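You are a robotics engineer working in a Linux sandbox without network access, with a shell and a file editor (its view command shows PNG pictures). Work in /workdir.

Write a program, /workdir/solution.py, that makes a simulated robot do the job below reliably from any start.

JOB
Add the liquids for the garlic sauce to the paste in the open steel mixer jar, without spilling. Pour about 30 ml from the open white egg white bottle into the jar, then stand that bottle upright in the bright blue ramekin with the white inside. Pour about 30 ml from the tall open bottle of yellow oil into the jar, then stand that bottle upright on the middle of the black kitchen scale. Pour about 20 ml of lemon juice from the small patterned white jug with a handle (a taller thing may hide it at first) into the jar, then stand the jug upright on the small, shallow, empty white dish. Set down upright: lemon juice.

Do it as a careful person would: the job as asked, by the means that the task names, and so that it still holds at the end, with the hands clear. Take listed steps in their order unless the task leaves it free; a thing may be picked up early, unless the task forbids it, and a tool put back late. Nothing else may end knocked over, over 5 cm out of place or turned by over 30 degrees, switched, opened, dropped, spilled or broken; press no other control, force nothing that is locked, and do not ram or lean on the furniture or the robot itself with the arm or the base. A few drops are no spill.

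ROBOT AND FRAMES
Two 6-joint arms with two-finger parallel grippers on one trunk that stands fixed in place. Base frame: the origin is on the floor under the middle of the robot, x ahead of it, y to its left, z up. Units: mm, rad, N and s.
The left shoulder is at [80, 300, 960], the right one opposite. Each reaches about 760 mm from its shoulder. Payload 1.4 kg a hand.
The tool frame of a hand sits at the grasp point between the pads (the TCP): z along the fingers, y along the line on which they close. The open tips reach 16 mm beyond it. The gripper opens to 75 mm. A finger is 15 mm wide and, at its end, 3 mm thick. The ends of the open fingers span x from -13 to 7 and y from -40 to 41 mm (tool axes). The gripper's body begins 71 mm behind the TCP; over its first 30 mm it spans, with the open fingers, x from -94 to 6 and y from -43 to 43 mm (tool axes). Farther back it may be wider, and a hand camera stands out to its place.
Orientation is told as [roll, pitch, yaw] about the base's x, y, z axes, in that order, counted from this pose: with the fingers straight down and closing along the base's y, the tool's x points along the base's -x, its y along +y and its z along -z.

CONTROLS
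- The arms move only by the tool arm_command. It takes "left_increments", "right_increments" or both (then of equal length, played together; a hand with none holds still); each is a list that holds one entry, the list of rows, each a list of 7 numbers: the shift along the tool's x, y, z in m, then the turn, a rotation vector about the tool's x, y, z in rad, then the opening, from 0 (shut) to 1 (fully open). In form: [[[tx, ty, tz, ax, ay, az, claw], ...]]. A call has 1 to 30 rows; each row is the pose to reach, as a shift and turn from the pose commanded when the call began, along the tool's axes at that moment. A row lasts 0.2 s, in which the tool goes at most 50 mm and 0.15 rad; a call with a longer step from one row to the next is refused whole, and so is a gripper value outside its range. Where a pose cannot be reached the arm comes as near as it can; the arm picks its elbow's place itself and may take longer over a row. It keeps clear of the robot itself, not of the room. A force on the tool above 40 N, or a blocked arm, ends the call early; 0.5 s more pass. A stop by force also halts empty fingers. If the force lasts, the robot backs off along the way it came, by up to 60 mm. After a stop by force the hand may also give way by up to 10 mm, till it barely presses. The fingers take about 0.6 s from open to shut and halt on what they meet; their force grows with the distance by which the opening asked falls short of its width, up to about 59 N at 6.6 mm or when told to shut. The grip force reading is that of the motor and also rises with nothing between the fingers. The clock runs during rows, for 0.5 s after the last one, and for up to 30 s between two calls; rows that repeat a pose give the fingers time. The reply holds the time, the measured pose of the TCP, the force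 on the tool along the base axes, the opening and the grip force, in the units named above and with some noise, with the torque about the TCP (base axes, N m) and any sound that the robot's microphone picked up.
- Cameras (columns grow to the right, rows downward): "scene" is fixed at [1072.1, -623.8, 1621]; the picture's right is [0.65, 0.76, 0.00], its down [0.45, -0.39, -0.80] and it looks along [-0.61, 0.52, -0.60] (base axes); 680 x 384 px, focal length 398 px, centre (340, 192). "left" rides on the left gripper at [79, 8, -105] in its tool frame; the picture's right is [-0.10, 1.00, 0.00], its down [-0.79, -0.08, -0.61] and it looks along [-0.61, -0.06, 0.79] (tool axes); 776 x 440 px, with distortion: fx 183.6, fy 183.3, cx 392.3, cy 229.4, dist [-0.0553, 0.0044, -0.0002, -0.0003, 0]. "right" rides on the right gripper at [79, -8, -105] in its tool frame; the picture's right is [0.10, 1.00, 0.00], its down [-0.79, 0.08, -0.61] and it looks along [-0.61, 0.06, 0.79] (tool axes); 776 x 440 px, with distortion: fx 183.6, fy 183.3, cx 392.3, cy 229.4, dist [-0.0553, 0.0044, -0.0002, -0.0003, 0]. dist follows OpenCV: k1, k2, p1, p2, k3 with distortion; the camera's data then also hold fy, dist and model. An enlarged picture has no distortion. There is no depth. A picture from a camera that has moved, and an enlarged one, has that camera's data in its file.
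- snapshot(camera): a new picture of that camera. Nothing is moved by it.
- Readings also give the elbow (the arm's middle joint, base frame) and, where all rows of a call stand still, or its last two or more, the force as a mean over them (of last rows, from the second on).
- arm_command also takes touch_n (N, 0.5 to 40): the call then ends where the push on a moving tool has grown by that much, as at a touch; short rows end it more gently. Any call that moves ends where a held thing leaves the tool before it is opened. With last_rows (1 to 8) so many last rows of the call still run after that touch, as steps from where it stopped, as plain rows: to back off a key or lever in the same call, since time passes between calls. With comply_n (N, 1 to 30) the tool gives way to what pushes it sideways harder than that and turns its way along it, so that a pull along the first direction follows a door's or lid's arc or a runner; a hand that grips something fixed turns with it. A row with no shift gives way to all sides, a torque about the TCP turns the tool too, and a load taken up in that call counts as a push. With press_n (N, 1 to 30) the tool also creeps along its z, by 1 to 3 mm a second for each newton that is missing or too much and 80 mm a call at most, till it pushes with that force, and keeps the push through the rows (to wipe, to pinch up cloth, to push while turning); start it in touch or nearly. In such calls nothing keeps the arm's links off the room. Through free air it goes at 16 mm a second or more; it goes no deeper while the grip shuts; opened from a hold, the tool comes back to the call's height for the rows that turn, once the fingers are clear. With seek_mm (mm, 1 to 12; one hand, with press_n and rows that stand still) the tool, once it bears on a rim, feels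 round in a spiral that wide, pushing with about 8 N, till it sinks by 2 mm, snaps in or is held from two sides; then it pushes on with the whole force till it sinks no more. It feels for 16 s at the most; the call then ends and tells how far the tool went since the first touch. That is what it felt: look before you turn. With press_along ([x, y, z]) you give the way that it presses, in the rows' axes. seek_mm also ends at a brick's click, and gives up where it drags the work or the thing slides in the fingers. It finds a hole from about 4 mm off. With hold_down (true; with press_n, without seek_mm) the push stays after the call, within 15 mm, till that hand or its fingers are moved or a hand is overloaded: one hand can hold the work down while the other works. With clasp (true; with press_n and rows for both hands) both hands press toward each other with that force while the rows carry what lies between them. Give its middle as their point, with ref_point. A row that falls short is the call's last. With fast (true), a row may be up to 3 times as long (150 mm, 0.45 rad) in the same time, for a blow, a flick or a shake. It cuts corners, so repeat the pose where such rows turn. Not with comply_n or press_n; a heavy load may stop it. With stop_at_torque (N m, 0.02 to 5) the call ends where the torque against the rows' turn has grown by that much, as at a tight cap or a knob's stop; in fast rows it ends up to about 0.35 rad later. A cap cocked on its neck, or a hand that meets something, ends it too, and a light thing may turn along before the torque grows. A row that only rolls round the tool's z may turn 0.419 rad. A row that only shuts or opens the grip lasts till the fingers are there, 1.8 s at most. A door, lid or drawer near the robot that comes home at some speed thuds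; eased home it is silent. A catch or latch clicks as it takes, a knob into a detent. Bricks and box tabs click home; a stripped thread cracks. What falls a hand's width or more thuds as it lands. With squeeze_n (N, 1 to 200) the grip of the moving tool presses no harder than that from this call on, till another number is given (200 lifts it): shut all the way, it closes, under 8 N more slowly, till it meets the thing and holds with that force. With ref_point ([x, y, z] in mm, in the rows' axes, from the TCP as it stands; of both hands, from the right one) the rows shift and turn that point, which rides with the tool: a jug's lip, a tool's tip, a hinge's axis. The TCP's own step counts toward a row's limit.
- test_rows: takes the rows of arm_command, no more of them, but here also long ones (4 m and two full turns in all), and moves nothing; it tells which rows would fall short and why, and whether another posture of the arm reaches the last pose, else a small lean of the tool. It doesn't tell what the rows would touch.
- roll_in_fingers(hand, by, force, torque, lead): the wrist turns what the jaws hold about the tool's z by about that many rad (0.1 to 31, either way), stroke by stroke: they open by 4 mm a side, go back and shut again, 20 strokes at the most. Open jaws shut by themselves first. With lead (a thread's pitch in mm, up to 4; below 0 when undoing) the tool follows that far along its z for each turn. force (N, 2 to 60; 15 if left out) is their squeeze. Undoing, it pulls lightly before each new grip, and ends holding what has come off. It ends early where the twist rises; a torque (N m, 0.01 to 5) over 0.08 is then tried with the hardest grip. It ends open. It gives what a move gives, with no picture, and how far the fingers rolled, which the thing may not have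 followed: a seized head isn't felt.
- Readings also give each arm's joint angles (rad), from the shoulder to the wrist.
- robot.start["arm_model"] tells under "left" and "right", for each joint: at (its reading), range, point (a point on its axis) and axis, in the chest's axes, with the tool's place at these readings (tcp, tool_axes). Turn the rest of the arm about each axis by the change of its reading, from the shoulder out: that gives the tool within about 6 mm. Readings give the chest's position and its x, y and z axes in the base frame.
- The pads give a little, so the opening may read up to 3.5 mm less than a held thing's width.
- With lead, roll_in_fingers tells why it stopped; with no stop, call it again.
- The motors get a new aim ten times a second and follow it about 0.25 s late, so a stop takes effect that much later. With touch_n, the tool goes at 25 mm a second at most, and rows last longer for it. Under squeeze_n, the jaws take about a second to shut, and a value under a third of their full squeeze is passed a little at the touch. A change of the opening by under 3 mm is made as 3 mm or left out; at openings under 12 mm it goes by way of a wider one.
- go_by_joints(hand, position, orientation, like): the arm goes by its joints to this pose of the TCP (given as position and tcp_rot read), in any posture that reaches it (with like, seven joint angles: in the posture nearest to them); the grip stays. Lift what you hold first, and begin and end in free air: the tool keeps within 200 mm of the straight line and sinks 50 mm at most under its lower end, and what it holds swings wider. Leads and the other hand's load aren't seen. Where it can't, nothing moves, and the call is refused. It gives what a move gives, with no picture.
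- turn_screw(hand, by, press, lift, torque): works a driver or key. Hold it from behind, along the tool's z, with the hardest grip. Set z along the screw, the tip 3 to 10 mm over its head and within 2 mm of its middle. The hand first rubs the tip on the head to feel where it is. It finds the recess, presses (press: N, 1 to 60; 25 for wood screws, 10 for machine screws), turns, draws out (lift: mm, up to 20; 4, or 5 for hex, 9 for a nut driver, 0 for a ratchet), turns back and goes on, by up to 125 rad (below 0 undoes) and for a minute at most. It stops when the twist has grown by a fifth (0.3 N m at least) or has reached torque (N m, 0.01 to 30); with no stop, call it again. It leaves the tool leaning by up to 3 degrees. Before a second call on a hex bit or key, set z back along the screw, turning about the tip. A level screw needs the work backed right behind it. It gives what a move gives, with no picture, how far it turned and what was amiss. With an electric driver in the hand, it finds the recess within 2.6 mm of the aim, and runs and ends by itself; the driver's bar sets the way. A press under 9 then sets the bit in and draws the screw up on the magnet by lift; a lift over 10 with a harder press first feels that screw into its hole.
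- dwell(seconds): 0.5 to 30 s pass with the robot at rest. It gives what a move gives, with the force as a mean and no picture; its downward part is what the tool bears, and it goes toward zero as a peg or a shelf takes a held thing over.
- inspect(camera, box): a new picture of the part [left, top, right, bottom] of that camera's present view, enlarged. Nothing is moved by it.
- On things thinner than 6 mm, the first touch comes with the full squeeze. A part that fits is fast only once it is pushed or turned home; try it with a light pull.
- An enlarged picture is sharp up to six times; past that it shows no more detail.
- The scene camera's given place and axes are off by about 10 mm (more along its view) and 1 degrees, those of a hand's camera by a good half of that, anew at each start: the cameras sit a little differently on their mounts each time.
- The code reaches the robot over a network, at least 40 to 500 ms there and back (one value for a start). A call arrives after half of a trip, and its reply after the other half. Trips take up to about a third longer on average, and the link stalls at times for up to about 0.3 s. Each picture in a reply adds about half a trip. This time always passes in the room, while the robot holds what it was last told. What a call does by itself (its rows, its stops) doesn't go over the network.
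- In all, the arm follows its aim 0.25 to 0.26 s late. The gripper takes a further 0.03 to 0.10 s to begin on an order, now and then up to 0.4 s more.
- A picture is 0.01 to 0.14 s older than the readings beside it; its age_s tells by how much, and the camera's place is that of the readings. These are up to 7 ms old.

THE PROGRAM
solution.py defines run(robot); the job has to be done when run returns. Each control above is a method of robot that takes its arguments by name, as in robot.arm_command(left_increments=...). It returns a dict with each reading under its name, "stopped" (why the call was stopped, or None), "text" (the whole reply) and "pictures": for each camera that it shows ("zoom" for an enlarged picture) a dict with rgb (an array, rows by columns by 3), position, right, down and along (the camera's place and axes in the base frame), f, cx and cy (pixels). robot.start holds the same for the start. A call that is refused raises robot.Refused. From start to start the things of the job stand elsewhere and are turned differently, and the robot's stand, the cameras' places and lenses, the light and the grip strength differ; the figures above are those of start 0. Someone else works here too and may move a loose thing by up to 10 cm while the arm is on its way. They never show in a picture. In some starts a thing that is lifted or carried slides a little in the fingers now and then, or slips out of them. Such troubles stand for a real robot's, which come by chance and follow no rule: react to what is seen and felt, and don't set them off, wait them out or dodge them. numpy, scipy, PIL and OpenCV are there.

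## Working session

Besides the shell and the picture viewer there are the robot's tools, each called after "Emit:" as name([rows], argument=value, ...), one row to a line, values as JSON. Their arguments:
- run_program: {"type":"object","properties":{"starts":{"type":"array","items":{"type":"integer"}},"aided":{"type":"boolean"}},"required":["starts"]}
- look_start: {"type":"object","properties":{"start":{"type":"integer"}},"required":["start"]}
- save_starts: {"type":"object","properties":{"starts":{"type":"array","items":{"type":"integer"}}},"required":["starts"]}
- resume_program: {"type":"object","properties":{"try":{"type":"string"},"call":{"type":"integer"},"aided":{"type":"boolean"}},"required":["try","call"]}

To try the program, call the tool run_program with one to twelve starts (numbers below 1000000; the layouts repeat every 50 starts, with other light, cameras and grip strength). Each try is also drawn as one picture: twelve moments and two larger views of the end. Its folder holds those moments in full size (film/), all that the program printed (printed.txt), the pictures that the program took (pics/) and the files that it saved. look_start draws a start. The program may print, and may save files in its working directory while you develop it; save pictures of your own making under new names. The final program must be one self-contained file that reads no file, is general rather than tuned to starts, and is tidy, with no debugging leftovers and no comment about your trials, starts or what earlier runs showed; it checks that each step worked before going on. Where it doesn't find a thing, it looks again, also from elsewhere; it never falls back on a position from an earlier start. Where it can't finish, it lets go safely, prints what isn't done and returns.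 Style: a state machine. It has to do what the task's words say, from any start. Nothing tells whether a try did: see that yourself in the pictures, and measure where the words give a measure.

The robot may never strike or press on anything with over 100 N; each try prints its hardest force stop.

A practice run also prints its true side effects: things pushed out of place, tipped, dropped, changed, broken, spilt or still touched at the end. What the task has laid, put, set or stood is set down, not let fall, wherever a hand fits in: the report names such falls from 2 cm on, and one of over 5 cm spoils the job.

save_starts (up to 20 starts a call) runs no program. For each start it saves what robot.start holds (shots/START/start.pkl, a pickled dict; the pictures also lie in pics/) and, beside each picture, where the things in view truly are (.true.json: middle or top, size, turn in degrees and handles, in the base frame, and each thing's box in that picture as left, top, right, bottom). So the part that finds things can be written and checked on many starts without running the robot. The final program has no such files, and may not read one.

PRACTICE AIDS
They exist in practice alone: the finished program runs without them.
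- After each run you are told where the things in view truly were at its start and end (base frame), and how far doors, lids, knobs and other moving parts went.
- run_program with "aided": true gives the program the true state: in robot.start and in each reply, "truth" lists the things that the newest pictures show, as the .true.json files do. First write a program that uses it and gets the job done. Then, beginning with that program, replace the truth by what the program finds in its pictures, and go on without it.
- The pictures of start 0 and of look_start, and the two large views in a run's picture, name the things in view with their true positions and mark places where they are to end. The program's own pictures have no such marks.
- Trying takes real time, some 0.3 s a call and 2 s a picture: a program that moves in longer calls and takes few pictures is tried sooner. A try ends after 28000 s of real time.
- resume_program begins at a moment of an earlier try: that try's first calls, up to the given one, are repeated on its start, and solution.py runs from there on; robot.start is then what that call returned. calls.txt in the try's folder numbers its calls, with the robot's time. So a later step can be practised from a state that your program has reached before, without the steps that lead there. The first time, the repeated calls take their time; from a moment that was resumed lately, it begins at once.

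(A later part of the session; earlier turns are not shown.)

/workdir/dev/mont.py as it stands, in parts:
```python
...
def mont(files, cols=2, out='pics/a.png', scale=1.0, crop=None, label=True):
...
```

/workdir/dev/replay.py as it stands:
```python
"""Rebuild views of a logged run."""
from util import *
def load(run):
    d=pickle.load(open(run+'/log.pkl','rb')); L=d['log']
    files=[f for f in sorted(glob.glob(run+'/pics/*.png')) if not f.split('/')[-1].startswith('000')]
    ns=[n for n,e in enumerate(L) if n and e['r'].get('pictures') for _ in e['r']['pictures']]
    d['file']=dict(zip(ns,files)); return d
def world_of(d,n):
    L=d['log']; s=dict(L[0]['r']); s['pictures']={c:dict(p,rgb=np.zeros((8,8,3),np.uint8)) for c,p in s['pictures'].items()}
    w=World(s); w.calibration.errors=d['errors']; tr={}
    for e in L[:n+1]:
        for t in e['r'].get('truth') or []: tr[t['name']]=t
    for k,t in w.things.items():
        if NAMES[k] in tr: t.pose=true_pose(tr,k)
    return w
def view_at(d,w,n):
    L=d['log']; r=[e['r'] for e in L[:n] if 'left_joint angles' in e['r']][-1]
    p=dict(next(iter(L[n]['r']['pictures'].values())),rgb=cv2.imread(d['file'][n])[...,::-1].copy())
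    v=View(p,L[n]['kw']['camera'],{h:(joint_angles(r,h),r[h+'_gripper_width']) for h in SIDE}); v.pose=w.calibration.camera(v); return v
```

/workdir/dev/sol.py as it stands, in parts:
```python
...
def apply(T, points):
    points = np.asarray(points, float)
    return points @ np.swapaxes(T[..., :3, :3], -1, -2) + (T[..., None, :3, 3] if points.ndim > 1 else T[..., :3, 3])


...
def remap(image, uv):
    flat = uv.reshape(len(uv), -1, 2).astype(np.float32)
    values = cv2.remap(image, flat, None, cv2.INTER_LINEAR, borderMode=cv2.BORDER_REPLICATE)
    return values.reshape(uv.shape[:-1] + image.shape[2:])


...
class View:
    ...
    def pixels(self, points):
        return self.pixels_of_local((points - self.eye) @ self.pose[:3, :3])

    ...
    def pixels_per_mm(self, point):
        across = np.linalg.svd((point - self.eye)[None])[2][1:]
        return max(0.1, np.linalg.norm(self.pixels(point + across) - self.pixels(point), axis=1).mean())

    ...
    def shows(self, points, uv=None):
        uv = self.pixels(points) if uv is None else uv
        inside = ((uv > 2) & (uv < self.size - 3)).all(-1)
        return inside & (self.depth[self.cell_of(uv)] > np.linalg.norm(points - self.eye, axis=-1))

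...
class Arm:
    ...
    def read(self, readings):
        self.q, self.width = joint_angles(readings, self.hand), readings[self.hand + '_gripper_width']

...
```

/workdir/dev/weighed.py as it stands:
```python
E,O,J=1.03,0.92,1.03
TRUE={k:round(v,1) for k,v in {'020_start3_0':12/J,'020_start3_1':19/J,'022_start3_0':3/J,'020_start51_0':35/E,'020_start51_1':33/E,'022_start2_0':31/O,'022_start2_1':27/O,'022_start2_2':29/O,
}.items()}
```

Emit:
run_program(starts=[0], aided=true)

```text
start 0: the program ran to its end; ended at 13 s after 9 calls; force stops 0; side effects: none; picture: runs/024_start0/film.png
truly, at the start (base frame, mm): egg white bottle middle [506.0, 76.0, 969.0], turned -94.0 degrees; steel mixer jar middle [654.0, -20.0, 986.0], turned -180.0 degrees; ramekin middle [509.0, 238.0, 923.0], turned 171.0 degrees; oil bottle middle [620.0, -162.0, 1009.0], turned 151.0 degrees; kitchen scale pan top [598.0, -350.0, 918.0], turned -90.0 degrees; lemon juice jug middle [730.0, -225.0, 940.0], turned -90.0 degrees; dip dish middle [494.0, -175.0, 913.0], turned -171.0 degrees; kitchen scale tare button middle [494.0, -405.0, 919.0], slid to -0.0 (shut 0.0, open 2.0); kitchen scale middle [580.0, -350.0, 909.0], turned -90.0 degrees; egg white bottle cap middle [550.0, 350.0, 908.0], turned -90.0 degrees; lid clip middle [510.0, 591.0, 918.0], turned to 0.0 degrees (shut 0.0, open 95.0); top drawer middle [689.0, -58.0, 779.0], slid to 0.0 (shut 0.0, open 475.0); lid clip middle [636.0, 534.0, 918.0], turned to 0.0 degrees (shut 0.0, open 95.0); salt pot middle [750.0, -515.0, 920.0], turned -90.0 degrees; domed lid middle [590.0, 600.0, 950.0], turned -90.0 degrees; small feed cap middle [590.0, 600.0, 1004.0], turned -90.0 degrees
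truly, at the end (base frame, mm): egg white bottle middle [506.0, 76.0, 969.0], turned -94.0 degrees; steel mixer jar middle [654.0, -20.0, 986.0], turned -180.0 degrees; ramekin middle [509.0, 238.0, 923.0], turned 171.0 degrees; oil bottle middle [620.0, -162.0, 1009.0], turned 151.0 degrees; kitchen scale pan top [598.0, -350.0, 918.0], turned -90.0 degrees; lemon juice jug middle [730.0, -225.0, 940.0], turned -90.0 degrees; dip dish middle [494.0, -175.0, 913.0], turned -171.0 degrees; kitchen scale tare button middle [494.0, -405.0, 919.0], slid to -0.0 (shut 0.0, open 2.0); kitchen scale middle [580.0, -350.0, 909.0], turned -90.0 degrees; egg white bottle cap middle [550.0, 350.0, 908.0], turned -90.0 degrees; lid clip middle [510.0, 591.0, 918.0], turned to 0.0 degrees (shut 0.0, open 95.0); small feed cap middle [590.0, 600.0, 1004.0], turned -90.0 degrees; domed lid middle [590.0, 600.0, 950.0], turned -90.0 degrees; lid clip middle [636.0, 534.0, 918.0], turned to 0.0 degrees (shut 0.0, open 95.0); top drawer middle [689.0, -58.0, 779.0], slid to 0.0 (shut 0.0, open 475.0); salt pot middle [750.0, -515.0, 920.0], turned -90.0 degrees
truly, parts that move: kitchen scale tare button slides from 0 (shut) to 2 (open) mm: -0 at the start, -0 to -0 on the way, -0 at the end; lid clip turns from 0 (shut) to 95 (open) degrees: 0 at the start, 0 to 0 on the way, 0 at the end; top drawer slides from 0 (shut) to 475 (open) mm: 0 at the start, 0 to 0 on the way, 0 at the end; lid clip turns from 0 (shut) to 95 (open) degrees: 0 at the start, 0 to 0 on the way, 0 at the end
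risen 2.8 [-0.41 -0.28 -0.57 -0.08 -0.33 -0.59] [0.94 1.4  4.04]
lookout 4.6 [-0.24  0.68 -0.69  0.31 -0.5  -0.41] [ 1.99  0.69 -0.18]
[ 0.02 -0.68 -0.23] [ 360.54  355.55 1176.16] [0.024, -0.681, -0.223] [360.7, 355.1, 1175.9] None t: 5.4 | left_position: [360.7, 355.1, 1175.9] | left_tcp_rot: [0.024, -0.681, -0.223] | left_ft_force: [-1.4, -1.8, -5.2] | left_torque: [0.05, -0.05, 0.02] | 
same 5.4 [-0.24  0.28 -0.4   0.31 -0.5  -0.41] [0.31 0.2  0.32]
down 6.6 [-0.18 -0.24  0.03 -0.15 -0.28 -0.3 ] [-0.19  0.35  1.42]
up 7.8 [-0.18  0.61 -1.01  0.7  -0.39 -0.3 ] [0.55 0.22 1.02]
wrong record 9.4 [ 0.16  2.63 -9.74  6.58 -0.1  -0.13] [-0.32 -1.21 30.76]
[ 0.02 -0.68 -0.22] [ 362.72  357.32 1105.18] [0.019, -0.679, -0.221] [362.9, 356.8, 1105.0] None t: 10.2 | left_position: [362.9, 356.8, 1105.0] | left_tcp_rot: [0.019, -0.679, -0.221] | left_ft_force: [-0.4, -0.9, 1.3] | left_torque: [0.01, 0.01, 0.03] | l
synced 10.2 [-0.11 -0.11 -0.    0.   -0.11 -0.  ] [-0.33  0.2   0.62]
up 11.4 [-0.24  0.84 -1.5   0.9  -0.39 -0.3 ] [1.3  0.77 2.59]
down 12.6 [-0.13 -0.18  0.17 -0.17 -0.28 -0.19] [-0.09 -0.02  0.36]
```

```bash
cd /workdir
cat dev/t_dose.py; grep -E "   t |pour |poured|watch|tip over|pour:" runs/023_start53/notes.txt | cut -c1-120
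```

```text
from util import *
import glob,sys
from weighed import TRUE
def replay(p,vessel=None,trace=None):
    vessel=vessel or VESSELS[p['name']]; d=Dose(SHAPES[p['name']],vessel,p['g']['t'],p['g']['tilt'])
    for f in p['frames']:
        d.history+=[(f['began']+0.25,d.history[-1][1]),(f['t']-0.2,f['tilt'])]
        d.run_until(f['t']+min(0.4*f['pause'],0.6)-f['age'])
        if f['flow'] is not None: d.see(f['flow'])
        if trace is not None: trace.append((d.mean(d.flow),d.mean(d.poured)))
    b=p['back']
    if b: d.history+=[(b['began']+0.25,d.history[-1][1]),(b['t']-0.2,b['tilt'])]; d.run_until(b['t']+1)
    m=d.mean(d.poured); return m,math.sqrt(max(d.mean(d.poured**2)-m*m,0)),d
if __name__=='__main__':
  for f in sorted(glob.glob('/workdir/cache/'+(sys.argv[1] if len(sys.argv)>1 else '')+'*.pkl')):
    p=pickle.load(open(f,'rb')); F=p['frames']; k=f[15:-4]
    tot=sum((a['flow'] or 0)*(a['t']-b['t']) for a,b in zip(F[1:],F)); m,sd,d=replay(p)
    first=next((i for i,a in enumerate(F) if (a['flow'] or 0)>0.03),None)
    print(k,p['name'],f'true {TRUE.get(k)} est {m:.1f}+-{sd:.1f} fill {d.mean(d.filling):.0f} sum {tot:.0f} rows {F[-1]["rows"]}', '' if first is None else f'onset {F[first-1]["tilt"]:.1f}/{F[first]["tilt"]:.1f} end {F[-1]["tilt"]:.1f} '+' '.join('-' if a['flow'] is None else f'{a["flow"]:.1f}' for a in F[first:]))
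164 pour 6.88 137.47 15 20 aside 61.00
175 watch 0.58 0.77 [ 6.7 -0.9  1.6 -1.4 -0.5  8.8]
176 STATE pour 194.20
178    t 196.20 cmd 53.00 tilt 52.48 flow 0.00 model 0.01 poured 0.01 fill 68.78 rows 183
180    t 198.00 cmd 56.00 tilt 55.37 flow 0.00 model 0.01 poured 0.01 fill 67.41 rows 183
182    t 199.80 cmd 58.73 tilt 57.99 flow 0.00 model 0.03 poured 0.01 fill 65.39 rows 183
184    t 201.20 cmd 60.77 tilt 60.23 flow 0.00 model 0.04 poured 0.02 fill 62.87 rows 183
186    t 202.60 cmd 62.39 tilt 61.53 flow 0.00 model 0.03 poured 0.02 fill 60.90 rows 183
188    t 203.90 cmd 63.94 tilt 63.23 flow 0.34 model 0.63 poured 0.14 fill 68.70 rows 183
190    t 204.90 cmd 64.21 tilt 63.23 flow 4.01 model 0.74 poured 1.55 fill 70.86 rows 183
192    t 205.90 cmd 64.60 tilt 63.87 flow 0.09 model 1.26 poured 1.91 fill 70.40 rows 182
194    t 206.90 cmd 64.76 tilt 63.87 flow 0.58 model 0.70 poured 2.73 fill 70.27 rows 182
196    t 207.90 cmd 65.31 tilt 64.60 flow 1.83 model 1.50 poured 3.47 fill 70.28 rows 182
198    t 208.90 cmd 65.43 tilt 64.69 flow 0.76 model 0.94 poured 4.59 fill 70.29 rows 182
200    t 209.90 cmd 65.85 tilt 65.34 flow 0.42 model 1.51 poured 5.59 fill 70.42 rows 182
202    t 210.90 cmd 65.91 tilt 65.32 flow 0.49 model 0.81 poured 6.73 fill 70.46 rows 182
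204    t 211.80 cmd 66.36 tilt 65.60 flow 1.34 model 0.87 poured 7.27 fill 70.40 rows 178
206    t 212.80 cmd 66.76 tilt 66.06 flow 9.30 model 1.18 poured 8.00 fill 70.25 rows 178
208    t 214.00 cmd 67.01 tilt 66.06 flow 0.79 model 0.59 poured 9.00 fill 70.22 rows 178
210    t 215.00 cmd 67.64 tilt 67.19 flow 1.03 model 2.06 poured 9.83 fill 70.40 rows 178
212    t 216.00 cmd 67.64 tilt 67.20 flow 0.00 model 1.09 poured 11.36 fill 70.44 rows 178
214    t 217.00 cmd 67.87 tilt 67.20 flow 0.00 model 0.65 poured 12.29 fill 70.49 rows 178
216    t 218.00 cmd 68.42 tilt 67.68 flow 0.07 model 1.03 poured 13.03 fill 70.61 rows 178
218    t 219.00 cmd 68.75 tilt 68.07 flow 2.85 model 1.16 poured 13.80 fill 70.47 rows 174
220    t 219.90 cmd 68.99 tilt 68.07 flow 1.87 model 0.72 poured 14.42 fill 70.36 rows 174
222    t 220.90 cmd 69.52 tilt 68.77 flow 1.50 model 1.40 poured 15.18 fill 70.36 rows 171
224    t 221.90 cmd 69.63 tilt 68.77 flow 1.12 model 0.79 poured 16.16 fill 70.32 rows 171
226    t 222.90 cmd 70.10 tilt 69.34 flow 1.53 model 1.25 poured 16.91 fill 70.29 rows 171
228    t 224.00 cmd 70.30 tilt 69.26 flow 0.00 model 0.58 poured 18.00 fill 70.33 rows 168
230    t 225.00 cmd 70.75 tilt 70.38 flow 1.62 model 1.96 poured 18.79 fill 70.39 rows 168
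233 poured 19.84
284 pour 8.70 122.36 0 20 aside 61.00
298 watch 0.62 0.74 [ 0.2 -7.4  2.6 -1.4 -0.8 -6. ]
299 STATE pour 293.50
301    t 295.40 cmd 53.00 tilt 52.87 flow 0.00 model 0.01 poured 0.02 fill 68.65 rows 198
303    t 297.20 cmd 56.00 tilt 56.09 flow 0.00 model 0.02 poured 0.01 fill 66.96 rows 184
305    t 299.00 cmd 58.47 tilt 58.47 flow 0.00 model 0.03 poured 0.02 fill 64.91 rows 184
307    t 300.40 cmd 60.41 tilt 60.53 flow 0.00 model 0.04 poured 0.02 fill 62.44 rows 184
309    t 301.80 cmd 61.99 tilt 62.19 flow 0.00 model 0.05 poured 0.02 fill 59.91 rows 176
311    t 303.10 cmd 63.38 tilt 63.53 flow 0.00 model 0.05 poured 0.02 fill 57.53 rows 176
313    t 304.50 cmd 64.69 tilt 64.87 flow 0.00 model 0.06 poured 0.03 fill 54.94 rows 175
315    t 305.90 cmd 65.90 tilt 65.99 flow 0.00 model 0.06 poured 0.03 fill 52.60 rows 172
317    t 307.30 cmd 67.10 tilt 67.13 flow 0.00 model 0.07 poured 0.03 fill 50.18 rows 171
319    t 308.30 cmd 68.22 tilt 68.40 flow 0.00 model 0.10 poured 0.03 fill 47.41 rows 171
321    t 309.30 cmd 69.20 tilt 69.24 flow 0.83 model 0.86 poured 0.28 fill 52.88 rows 169
323    t 310.30 cmd 69.50 tilt 69.60 flow 0.50 model 0.89 poured 0.85 fill 52.65 rows 165
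325    t 311.30 cmd 69.95 tilt 69.88 flow 0.00 model 0.88 poured 1.56 fill 52.60 rows 165
327    t 312.20 cmd 70.46 tilt 70.74 flow 0.76 model 1.85 poured 2.37 fill 52.69 rows 161
329    t 313.20 cmd 70.46 tilt 70.74 flow 0.00 model 0.95 poured 3.72 fill 52.70 rows 161
331    t 314.20 cmd 70.85 tilt 70.98 flow 0.77 model 0.88 poured 4.53 fill 52.71 rows 161
333    t 315.30 cmd 71.31 tilt 71.61 flow 0.08 model 1.32 poured 5.51 fill 52.81 rows 161
335    t 316.30 cmd 71.47 tilt 71.62 flow 0.84 model 0.79 poured 6.44 fill 52.80 rows 161
337    t 317.30 cmd 71.97 tilt 71.58 flow 0.65 model 0.45 poured 6.98 fill 52.80 rows 161
339    t 318.30 cmd 72.76 tilt 72.82 flow 1.53 model 1.89 poured 7.72 fill 52.85 rows 149
341    t 319.30 cmd 72.76 tilt 72.91 flow 2.12 model 1.16 poured 9.02 fill 52.78 rows 149
343    t 320.30 cmd 72.98 tilt 72.91 flow 0.33 model 0.69 poured 9.98 fill 52.81 rows 149
345    t 321.20 cmd 73.55 tilt 73.83 flow 0.00 model 1.69 poured 10.69 fill 52.83 rows 149
347    t 322.20 cmd 73.55 tilt 73.83 flow 0.00 model 0.92 poured 12.00 fill 52.87 rows 149
349    t 323.20 cmd 73.94 tilt 73.83 flow 0.00 model 0.57 poured 12.75 fill 52.88 rows 149
351    t 324.20 cmd 74.63 tilt 74.85 flow 0.73 model 1.63 poured 13.51 fill 52.99 rows 149
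353    t 325.30 cmd 74.63 tilt 74.85 flow 0.00 model 0.85 poured 14.85 fill 53.01 rows 149
355    t 326.30 cmd 75.08 tilt 75.07 flow 0.73 model 0.78 poured 15.55 fill 53.01 rows 147
357    t 327.30 cmd 75.62 tilt 75.81 flow 0.92 model 1.40 poured 16.34 fill 53.05 rows 146
359    t 328.30 cmd 75.73 tilt 75.81 flow 0.42 model 0.81 poured 17.41 fill 53.07 rows 146
361    t 329.30 cmd 76.25 tilt 76.19 flow 1.02 model 0.91 poured 18.12 fill 53.04 rows 141
363    t 330.30 cmd 76.45 tilt 76.51 flow 0.71 model 0.94 poured 18.89 fill 53.05 rows 141
366 poured 19.35
415 pour 5.72 137.50 15 20 aside 61.00
426 watch 0.58 0.75 [ 7.3 -2.5  1.1 -1.3 -0.6 -1.7]
427 STATE pour 397.10
pour: the jar no longer looks as it did
432 poured 0.17
439 pour 7.34 122.52 0 20 aside 61.00
449 watch 0.56 0.90 [10.  -3.3  0.4 -0.9 -0.6  1.4]
450 STATE pour 418.00
452    t 419.90 cmd 53.00 tilt 53.18 flow 0.00 model 0.02 poured 0.02 fill 68.54 rows 130
454    t 421.70 cmd 56.00 tilt 55.94 flow 0.00 model 0.02 poured 0.01 fill 67.04 rows 130
456    t 423.50 cmd 58.57 tilt 58.49 flow 0.00 model 0.03 poured 0.02 fill 64.90 rows 130
458    t 424.90 cmd 60.49 tilt 60.41 flow 0.00 model 0.04 poured 0.02 fill 62.59 rows 130
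460    t 426.30 cmd 62.13 tilt 61.86 flow 0.00 model 0.04 poured 0.02 fill 60.39 rows 129
462    t 427.70 cmd 63.60 tilt 63.62 flow 0.00 model 0.07 poured 0.03 fill 57.45 rows 129
464    t 429.20 cmd 64.83 tilt 64.64 flow 0.00 model 0.04 poured 0.03 fill 55.34 rows 128
466    t 430.50 cmd 66.13 tilt 66.03 flow 0.00 model 0.07 poured 0.03 fill 52.63 rows 128
468    t 431.50 cmd 67.23 tilt 67.05 flow 0.00 model 0.07 poured 0.02 fill 50.29 rows 123
470    t 432.50 cmd 68.38 tilt 68.36 flow 0.00 model 0.10 poured 0.03 fill 47.51 rows 123
472    t 433.40 cmd 69.35 tilt 69.11 flow 0.00 model 0.06 poured 0.02 fill 45.62 rows 123
474    t 434.80 cmd 70.53 tilt 70.30 flow 0.00 model 0.09 poured 0.04 fill 43.11 rows 123
476    t 435.80 cmd 71.48 tilt 71.04 flow 0.00 model 0.07 poured 0.03 fill 41.23 rows 123
478    t 436.80 cmd 72.62 tilt 72.43 flow 0.00 model 0.15 poured 0.04 fill 38.39 rows 120
480    t 437.80 cmd 73.30 tilt 73.24 flow 0.00 model 0.09 poured 0.04 fill 36.32 rows 120
482    t 438.80 cmd 74.35 tilt 74.03 flow 0.00 model 0.08 poured 0.03 fill 34.52 rows 116
484    t 439.80 cmd 75.44 tilt 75.05 flow 0.00 model 0.11 poured 0.03 fill 32.42 rows 107
486    t 440.80 cmd 76.36 tilt 76.12 flow 0.00 model 0.14 poured 0.04 fill 30.24 rows 106
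488    t 441.80 cmd 77.21 tilt 76.93 flow 0.40 model 0.59 poured 0.18 fill 32.31 rows 103
490    t 442.80 cmd 77.79 tilt 77.76 flow 0.21 model 1.23 poured 0.70 fill 32.13 rows 97
492    t 443.90 cmd 78.05 tilt 77.76 flow 0.27 model 0.63 poured 1.59 fill 32.01 rows 97
494    t 444.90 cmd 78.81 tilt 78.59 flow 0.61 model 1.34 poured 2.22 fill 32.03 rows 96
496    t 445.90 cmd 79.03 tilt 78.93 flow 2.54 model 1.17 poured 3.28 fill 32.00 rows 94
498    t 446.90 cmd 79.35 tilt 78.93 flow 1.66 model 0.68 poured 4.09 fill 31.97 rows 94
500    t 447.90 cmd 80.05 tilt 79.83 flow 0.47 model 1.41 poured 4.89 fill 32.09 rows 91
502    t 448.90 cmd 80.17 tilt 79.83 flow 2.45 model 0.81 poured 5.83 fill 32.01 rows 91
504    t 449.90 cmd 80.74 tilt 80.49 flow 0.60 model 1.20 poured 6.66 fill 32.11 rows 91
506    t 450.90 cmd 81.00 tilt 80.79 flow 1.72 model 1.02 poured 7.59 fill 32.06 rows 91
508    t 451.90 cmd 81.41 tilt 81.02 flow 0.28 model 0.84 poured 8.52 fill 32.13 rows 90
510    t 453.10 cmd 81.98 tilt 81.74 flow 1.78 model 1.16 poured 9.47 fill 32.08 rows 87
512    t 454.10 cmd 82.30 tilt 82.03 flow 0.43 model 1.01 poured 10.42 fill 32.16 rows 83
514    t 455.20 cmd 82.73 tilt 82.33 flow 0.00 model 0.85 poured 11.39 fill 32.19 rows 79
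516    t 456.20 cmd 83.33 tilt 83.32 flow 0.42 model 1.53 poured 12.28 fill 32.30 rows 68
518    t 457.20 cmd 83.34 tilt 83.32 flow 0.00 model 0.88 poured 13.47 fill 32.33 rows 68
520    t 458.20 cmd 83.90 tilt 83.53 flow 0.30 model 0.73 poured 14.25 fill 32.37 rows 68
522    t 459.30 cmd 84.64 tilt 84.46 flow 0.30 model 1.26 poured 15.14 fill 32.45 rows 68
524    t 460.30 cmd 84.89 tilt 84.45 flow 0.00 model 0.75 poured 16.09 fill 32.47 rows 68
526    t 461.20 cmd 85.64 tilt 85.34 flow 3.48 model 1.30 poured 16.71 fill 32.38 rows 67
528    t 462.20 cmd 85.85 tilt 85.58 flow 0.94 model 0.95 poured 17.77 fill 32.37 rows 67
530    t 463.20 cmd 86.16 tilt 85.58 flow 0.00 model 0.59 poured 18.55 fill 32.38 rows 67
533 poured 19.10
All three liquids are poured and their vessels stand in place.
```

```bash
cd /workdir/dev; cat t_gauge.py; (python3 t_gauge.py cache 023 > /tmp/c.log 2>&1; tail -3 /tmp/c.log); python3 t_dose.py | cut -c1-260; python3 - <<'E'
from replay import *
d=load('../runs/023_start53')
mont([d['file'][n] for n in (426,427,429)],3,'../pics/a.png',0.6)
E
```

```text
from replay import *
import sys,glob,os
def pours(run):
    d=load(run); out=[]
    for e in d['extra'] or []:
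        if e['kind']=='gauge': out.append(dict(g=e,shots=[],back=None,run=run,d=d,name=e['name']))
        elif e['kind']=='shot': out[-1]['shots'].append(e)
        else: out[-1]['back']=e
    return out
def view_of(d,e):
    P=e['pose']
    return View(dict(rgb=cv2.imread(d['file'][e['n']])[...,::-1].copy(),f=e['focal'][0],cx=e['centre'][0],cy=e['centre'][1],right=P[:3,0],down=P[:3,1],along=P[:3,2],position=P[:3,3]),'left',{})
def regauge(p,ims=None):
    g=Gauge(view_of(p['d'],p['g']),p['g']['jar'],p['g']['lip'],VESSELS[p['name']].liquid.smear); out=[]
    for e in p['shots']:
        v=view_of(p['d'],e); f=g.flow(v,e['lip'],e['parts']); out.append(dict(flow=f,rows=g.rows,**{a:e[a] for a in('tilt','t','began','pause','age','n')}))
        if ims is not None and f is not None:
            im=np.clip(128+g.sharp*1200,0,255).astype(np.uint8); im=np.dstack([im]*3); im[~(g.free&g.mouth)]//=np.array([1,1,2],np.uint8); im[g.shown[1]>0,2]=255
            im=np.vstack([remap(v.rgb,g.pixels)[...,::-1],im])[:,45:195].copy(); cv2.putText(im,f"{e['tilt']:.1f} {f:.1f}",(2,14),0,0.5,(0,255,255),1); ims.append(im)
    return out
if __name__=='__main__':
    if sys.argv[1]=='cache':
        for r in sorted(glob.glob('../runs/'+sys.argv[2]+'*')):
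            if not os.path.exists(r+'/log.pkl'): continue
            for k,p in enumerate(pours(r)):
                if p['shots']: pickle.dump(dict(name=p['name'],frames=regauge(p),back=p['back'],g={a:p['g'][a] for a in('t','tilt')}),open(f'/workdir/cache/{r[8:]}_{k}.pkl','wb'))
    else:
        ims=[]
        for a in sys.argv[3:]:
            r,k,sl=a.split(','); p=pours('../runs/'+r)[int(k)]; i=[]; regauge(p,i); ims+=eval('i[%s]'%sl)
        mont(ims,int(sys.argv[1]),out='../pics/a.png',scale=float(sys.argv[2]))
020_start3_0 jug true 11.7 est 17.4+-1.5 fill 71 sum 17 rows 184 onset 60.4/63.0 end 69.3 1.2 1.2 0.4 2.3 4.5 0.7 2.0 1.5 1.0
020_start3_1 jug true 18.4 est 19.0+-1.7 fill 56 sum 23 rows 154 onset 75.7/52.2 end 75.7 0.1 0.1 0.0 0.0 0.0 0.0 1.4 1.8 0.6 2.0 0.1 0.0 7.9 1.7 1.3 3.6
020_start51_0 egg true 34.0 est 35.5+-2.4 fill 156 sum 22 rows 221 onset 77.4/78.5 end 83.4 0.3 4.0 1.8 0.4 1.1 3.4 1.0 1.8 1.3 2.0 2.4 1.7 0.7 1.6
020_start51_1 egg true 32.0 est 33.1+-3.2 fill 118 sum 18 rows 217 onset 82.1/83.8 end 87.5 1.0 1.7 1.1 1.4 0.6 1.2 0.5 2.2 0.9 0.8 1.5 0.3 0.6 3.2 1.5 1.8
021_start10_0 egg true None est 36.4+-3.0 fill 199 sum 35 rows 132 onset 69.0/72.1 end 77.9 0.3 5.3 0.0 5.6 1.0 1.5 2.2 4.4 2.5 0.0 1.7
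021_start10_1 oil true None est 33.9+-7.3 fill 190 sum 21 rows 160 onset 70.9/74.4 end 89.2 0.1 0.0 0.0 0.0 0.0 0.0 0.0 0.3 2.8 1.6 2.1 0.6 0.5 0.6 1.5 1.1 2.0 0.7 2.6 0.3
021_start10_2 jug true None est 44.9+-2.7 fill 57 sum 29 rows 56 onset 66.6/68.9 end 87.0 1.6 0.4 2.7 0.2 0.7 1.4 1.2 1.0 0.1 4.3 0.4 0.1 0.7 0.3 0.7 1.4 2.1 1.2 0.0
021_start10_3 jug true None est 0.7+-2.2 fill 47 sum 0 rows 57 
021_start10_4 jug true None est 0.2+-1.1 fill 59 sum 0 rows 59 
021_start28_0 egg true None est 26.1+-2.5 fill 154 sum 21 rows 145 onset 76.9/78.7 end 82.0 0.4 0.0 0.7 0.9 0.0 1.3 2.2 3.4 0.6 2.3
021_start28_1 oil true None est 40.0+-7.5 fill 230 sum 33 rows 143 onset 85.1/86.5 end 87.7 2.9 2.5 0.7 1.0 5.5 0.4 0.8 1.8 1.7 1.1
021_start28_2 jug true None est 45.3+-2.4 fill 71 sum 46 rows 45 onset 60.6/63.3 end 79.7 0.4 2.2 4.9 0.5 1.2 0.3 1.2 1.6 5.1 1.5 0.2 0.6 1.2 1.1 0.5 0.0 0.5 0.0
021_start2_0 egg true None est 25.1+-2.6 fill 174 sum 18 rows 175 onset 73.8/76.1 end 79.4 0.5 0.0 1.5 3.5 1.2 3.1 2.8 0.0 1.8 0.0 2.7 0.0 0.0 2.1
021_start5_0 egg true None est 0.0+-0.3 fill 135 sum 0 rows 186 
022_start100_0 egg true None est 21.9+-1.9 fill 161 sum 15 rows 79 onset 76.5/77.6 end 80.3 0.1 2.6 0.4 1.4 0.0 1.4 0.0 0.0 0.9 0.0 0.0 7.7 0.0 0.0
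022_start2_0 oil true 33.7 est 33.9+-3.9 fill 202 sum 13 rows 205 onset 86.9/87.4 end 88.7 2.3 0.7 1.2 0.5 0.9 0.5 0.2 0.0 0.1 1.1 0.7 0.6 0.3 1.5 0.6 1.0 0.2 0.2 0.2 1.5
022_start2_1 oil true 29.3 est 30.3+-2.6 fill 183 sum 18 rows 204 onset 87.7/87.9 end 89.2 1.7 0.9 0.1 0.3 0.3 0.1 1.7 3.8 1.3 1.5 0.7 0.4 0.5 0.6 0.8 0.4 0.7 0.4 0.6 0.2 0.2 0.3 0.5 1.4
022_start2_2 oil true 31.5 est 29.1+-2.2 fill 147 sum 15 rows 201 onset 89.3/89.3 end 90.8 0.3 0.0 0.0 0.6 0.5 0.2 0.1 0.2 0.4 0.9 1.3 0.6 0.8 0.9 1.2 0.8 1.1 0.4 0.2 0.8 1.5 1.1 1.2 0.2
022_start3_0 jug true 2.9 est 2.8+-1.0 fill 67 sum 3 rows 189 onset 64.0/64.0 end 65.4 0.7 1.7
022_start3_1 jug true None est 0.0+-0.0 fill 67 sum 0 rows 145 
022_start3_2 jug true None est 0.0+-0.1 fill 61 sum 0 rows 137 
022_start6_0 jug true None est 0.0+-0.0 fill 68 sum 0 rows 157 
022_start6_1 jug true None est 0.0+-0.1 fill 64 sum 0 rows 190 
022_start6_2 jug true None est 0.0+-0.0 fill 68 sum 0 rows 164 
023_start101_0 egg true None est 28.2+-2.2 fill 151 sum 13 rows 182 onset 78.6/79.5 end 82.6 1.0 0.4 0.4 0.6 1.1 0.9 1.0 0.0 0.6 0.3 0.7 1.6 0.0 0.0 1.0 0.0 1.1
023_start101_1 egg true None est 28.6+-2.2 fill 135 sum 6 rows 218 onset 80.8/81.3 end 84.7 0.3 0.9 0.1 0.1 0.0 1.5 0.1 0.0 0.2 0.0 0.2 0.1 0.0 0.2 0.0 0.5 0.0 0.9
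023_start101_2 egg true None est 28.8+-2.7 fill 123 sum 6 rows 222 onset 81.7/82.7 end 86.3 0.1 1.0 0.1 0.1 0.0 0.3 0.0 0.3 0.1 0.0 0.2 0.0 0.0 0.4 0.0 0.3 0.0 0.9 0.8
023_start53_0 jug true None est 19.8+-1.6 fill 70 sum 31 rows 168 onset 61.5/63.2 end 70.4 0.3 4.0 0.1 0.6 1.8 0.8 0.4 0.5 1.3 9.3 0.8 1.0 0.0 0.0 0.1 2.9 1.9 1.5 1.1 1.5 0.0 1.6
023_start53_1 jug true None est 19.4+-1.0 fill 53 sum 13 rows 141 onset 68.4/69.2 end 76.5 0.8 0.5 0.0 0.8 0.0 0.8 0.1 0.8 0.6 1.5 2.1 0.3 0.0 0.0 0.0 0.7 0.0 0.7 0.9 0.4 1.0 0.7
023_start53_3 jug true None est 18.9+-0.9 fill 32 sum 19 rows 67 onset 76.1/76.9 end 85.6 0.4 0.2 0.3 0.6 2.5 1.7 0.5 2.4 0.6 1.7 0.3 1.8 0.4 0.0 0.4 0.0 0.3 0.3 0.0 3.5 0.9 0.0
023_start5_0 egg true None est 28.2+-1.8 fill 148 sum 9 rows 184 onset 78.5/79.4 end 82.9 0.1 0.5 0.0 0.6 0.0 0.6 0.0 0.8 0.6 0.4 0.0 0.0 1.5 0.0 0.0 0.7
023_start5_1 oil true None est 29.6+-2.9 fill 255 sum 15 rows 220 onset 84.1/84.6 end 86.1 0.6 0.0 0.2 0.7 0.4 0.3 0.2 0.9 0.3 0.7 2.4 0.1 0.0 0.6 1.8 0.3 0.5
023_start5_2 jug true None est 19.6+-1.0 fill 72 sum 49 rows 168 onset 69.5/52.8 end 69.5 0.0 0.0 0.0 0.0 0.0 0.6 0.1 1.0 3.1 1.9 3.4 1.8 0.7 1.3 1.2 3.7 0.5 0.2 2.0 3.0 2.0 4.9
```

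View /workdir/pics/a.png

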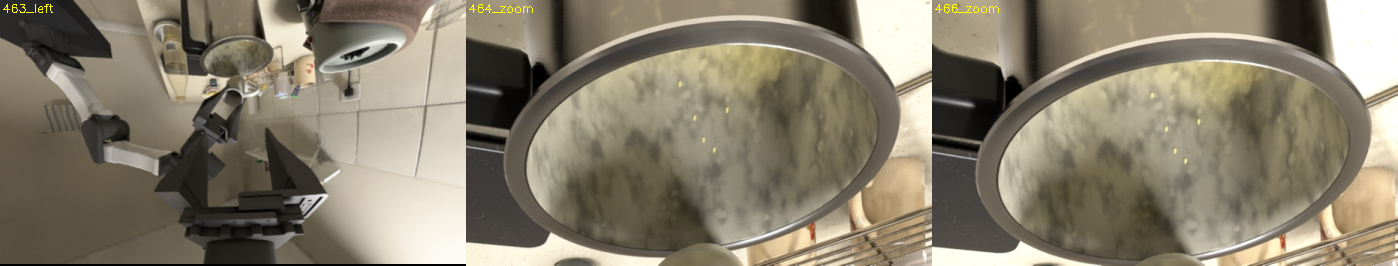

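```bash
cd /workdir/dev; python3 - <<'E'
from replay import *
d=load('../runs/023_start101'); L=d['log']; ims=[]
w=world_of(d,20); P=w.things['scale'].pose
import re
st=[int(l.split()[0]) for l in open('../runs/023_start101/notes.txt') if 'STATE approach' in l or 'STATE release' in l]
print(st)
for s in st:
  for n in range(s+1,s+12):
    if n in d['file']:
        v=view_at(d,w,n); c=apply(P,[-85,0,18])+[4,4,0]
        if v.shows(c[None])[0] and v.pixels_per_mm(c)>0.75:
            g=np.stack(np.meshgrid(np.arange(-60,-112,-.5),np.arange(45,-45,-.5),[18],indexing='ij'),-1)[:,:,0]
            im=remap(v.rgb,v.pixels(apply(P,g)+[4,4,0]))[...,::-1].copy(); cv2.putText(im,str(n),(2,12),0,0.45,(0,255,255),1); ims.append(im)
mont(ims,8,'../pics/a.png')
E
```

```text
[20, 58, 67, 181, 190, 317, 326, 460]
```

View /workdir/pics/a.png

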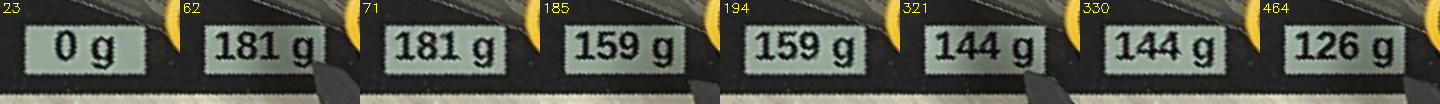

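```bash
cd /workdir/dev; python3 - <<'E'
s=open('weighed.py').read()
s=s.replace("\n}.items()","\n'023_start53_0':16/J,'023_start53_1':15/J,'023_start53_3':16/J,'023_start101_0':22/E,'023_start101_1':15/E,'023_start101_2':18/E,\n}.items()")
open('weighed.py','w').write(s)
E
python3 t_gauge.py 20 0.5 023_start101,0,-20: 023_start101,1,-20: 023_start101,2,-20:
```

```text
(no output)
```

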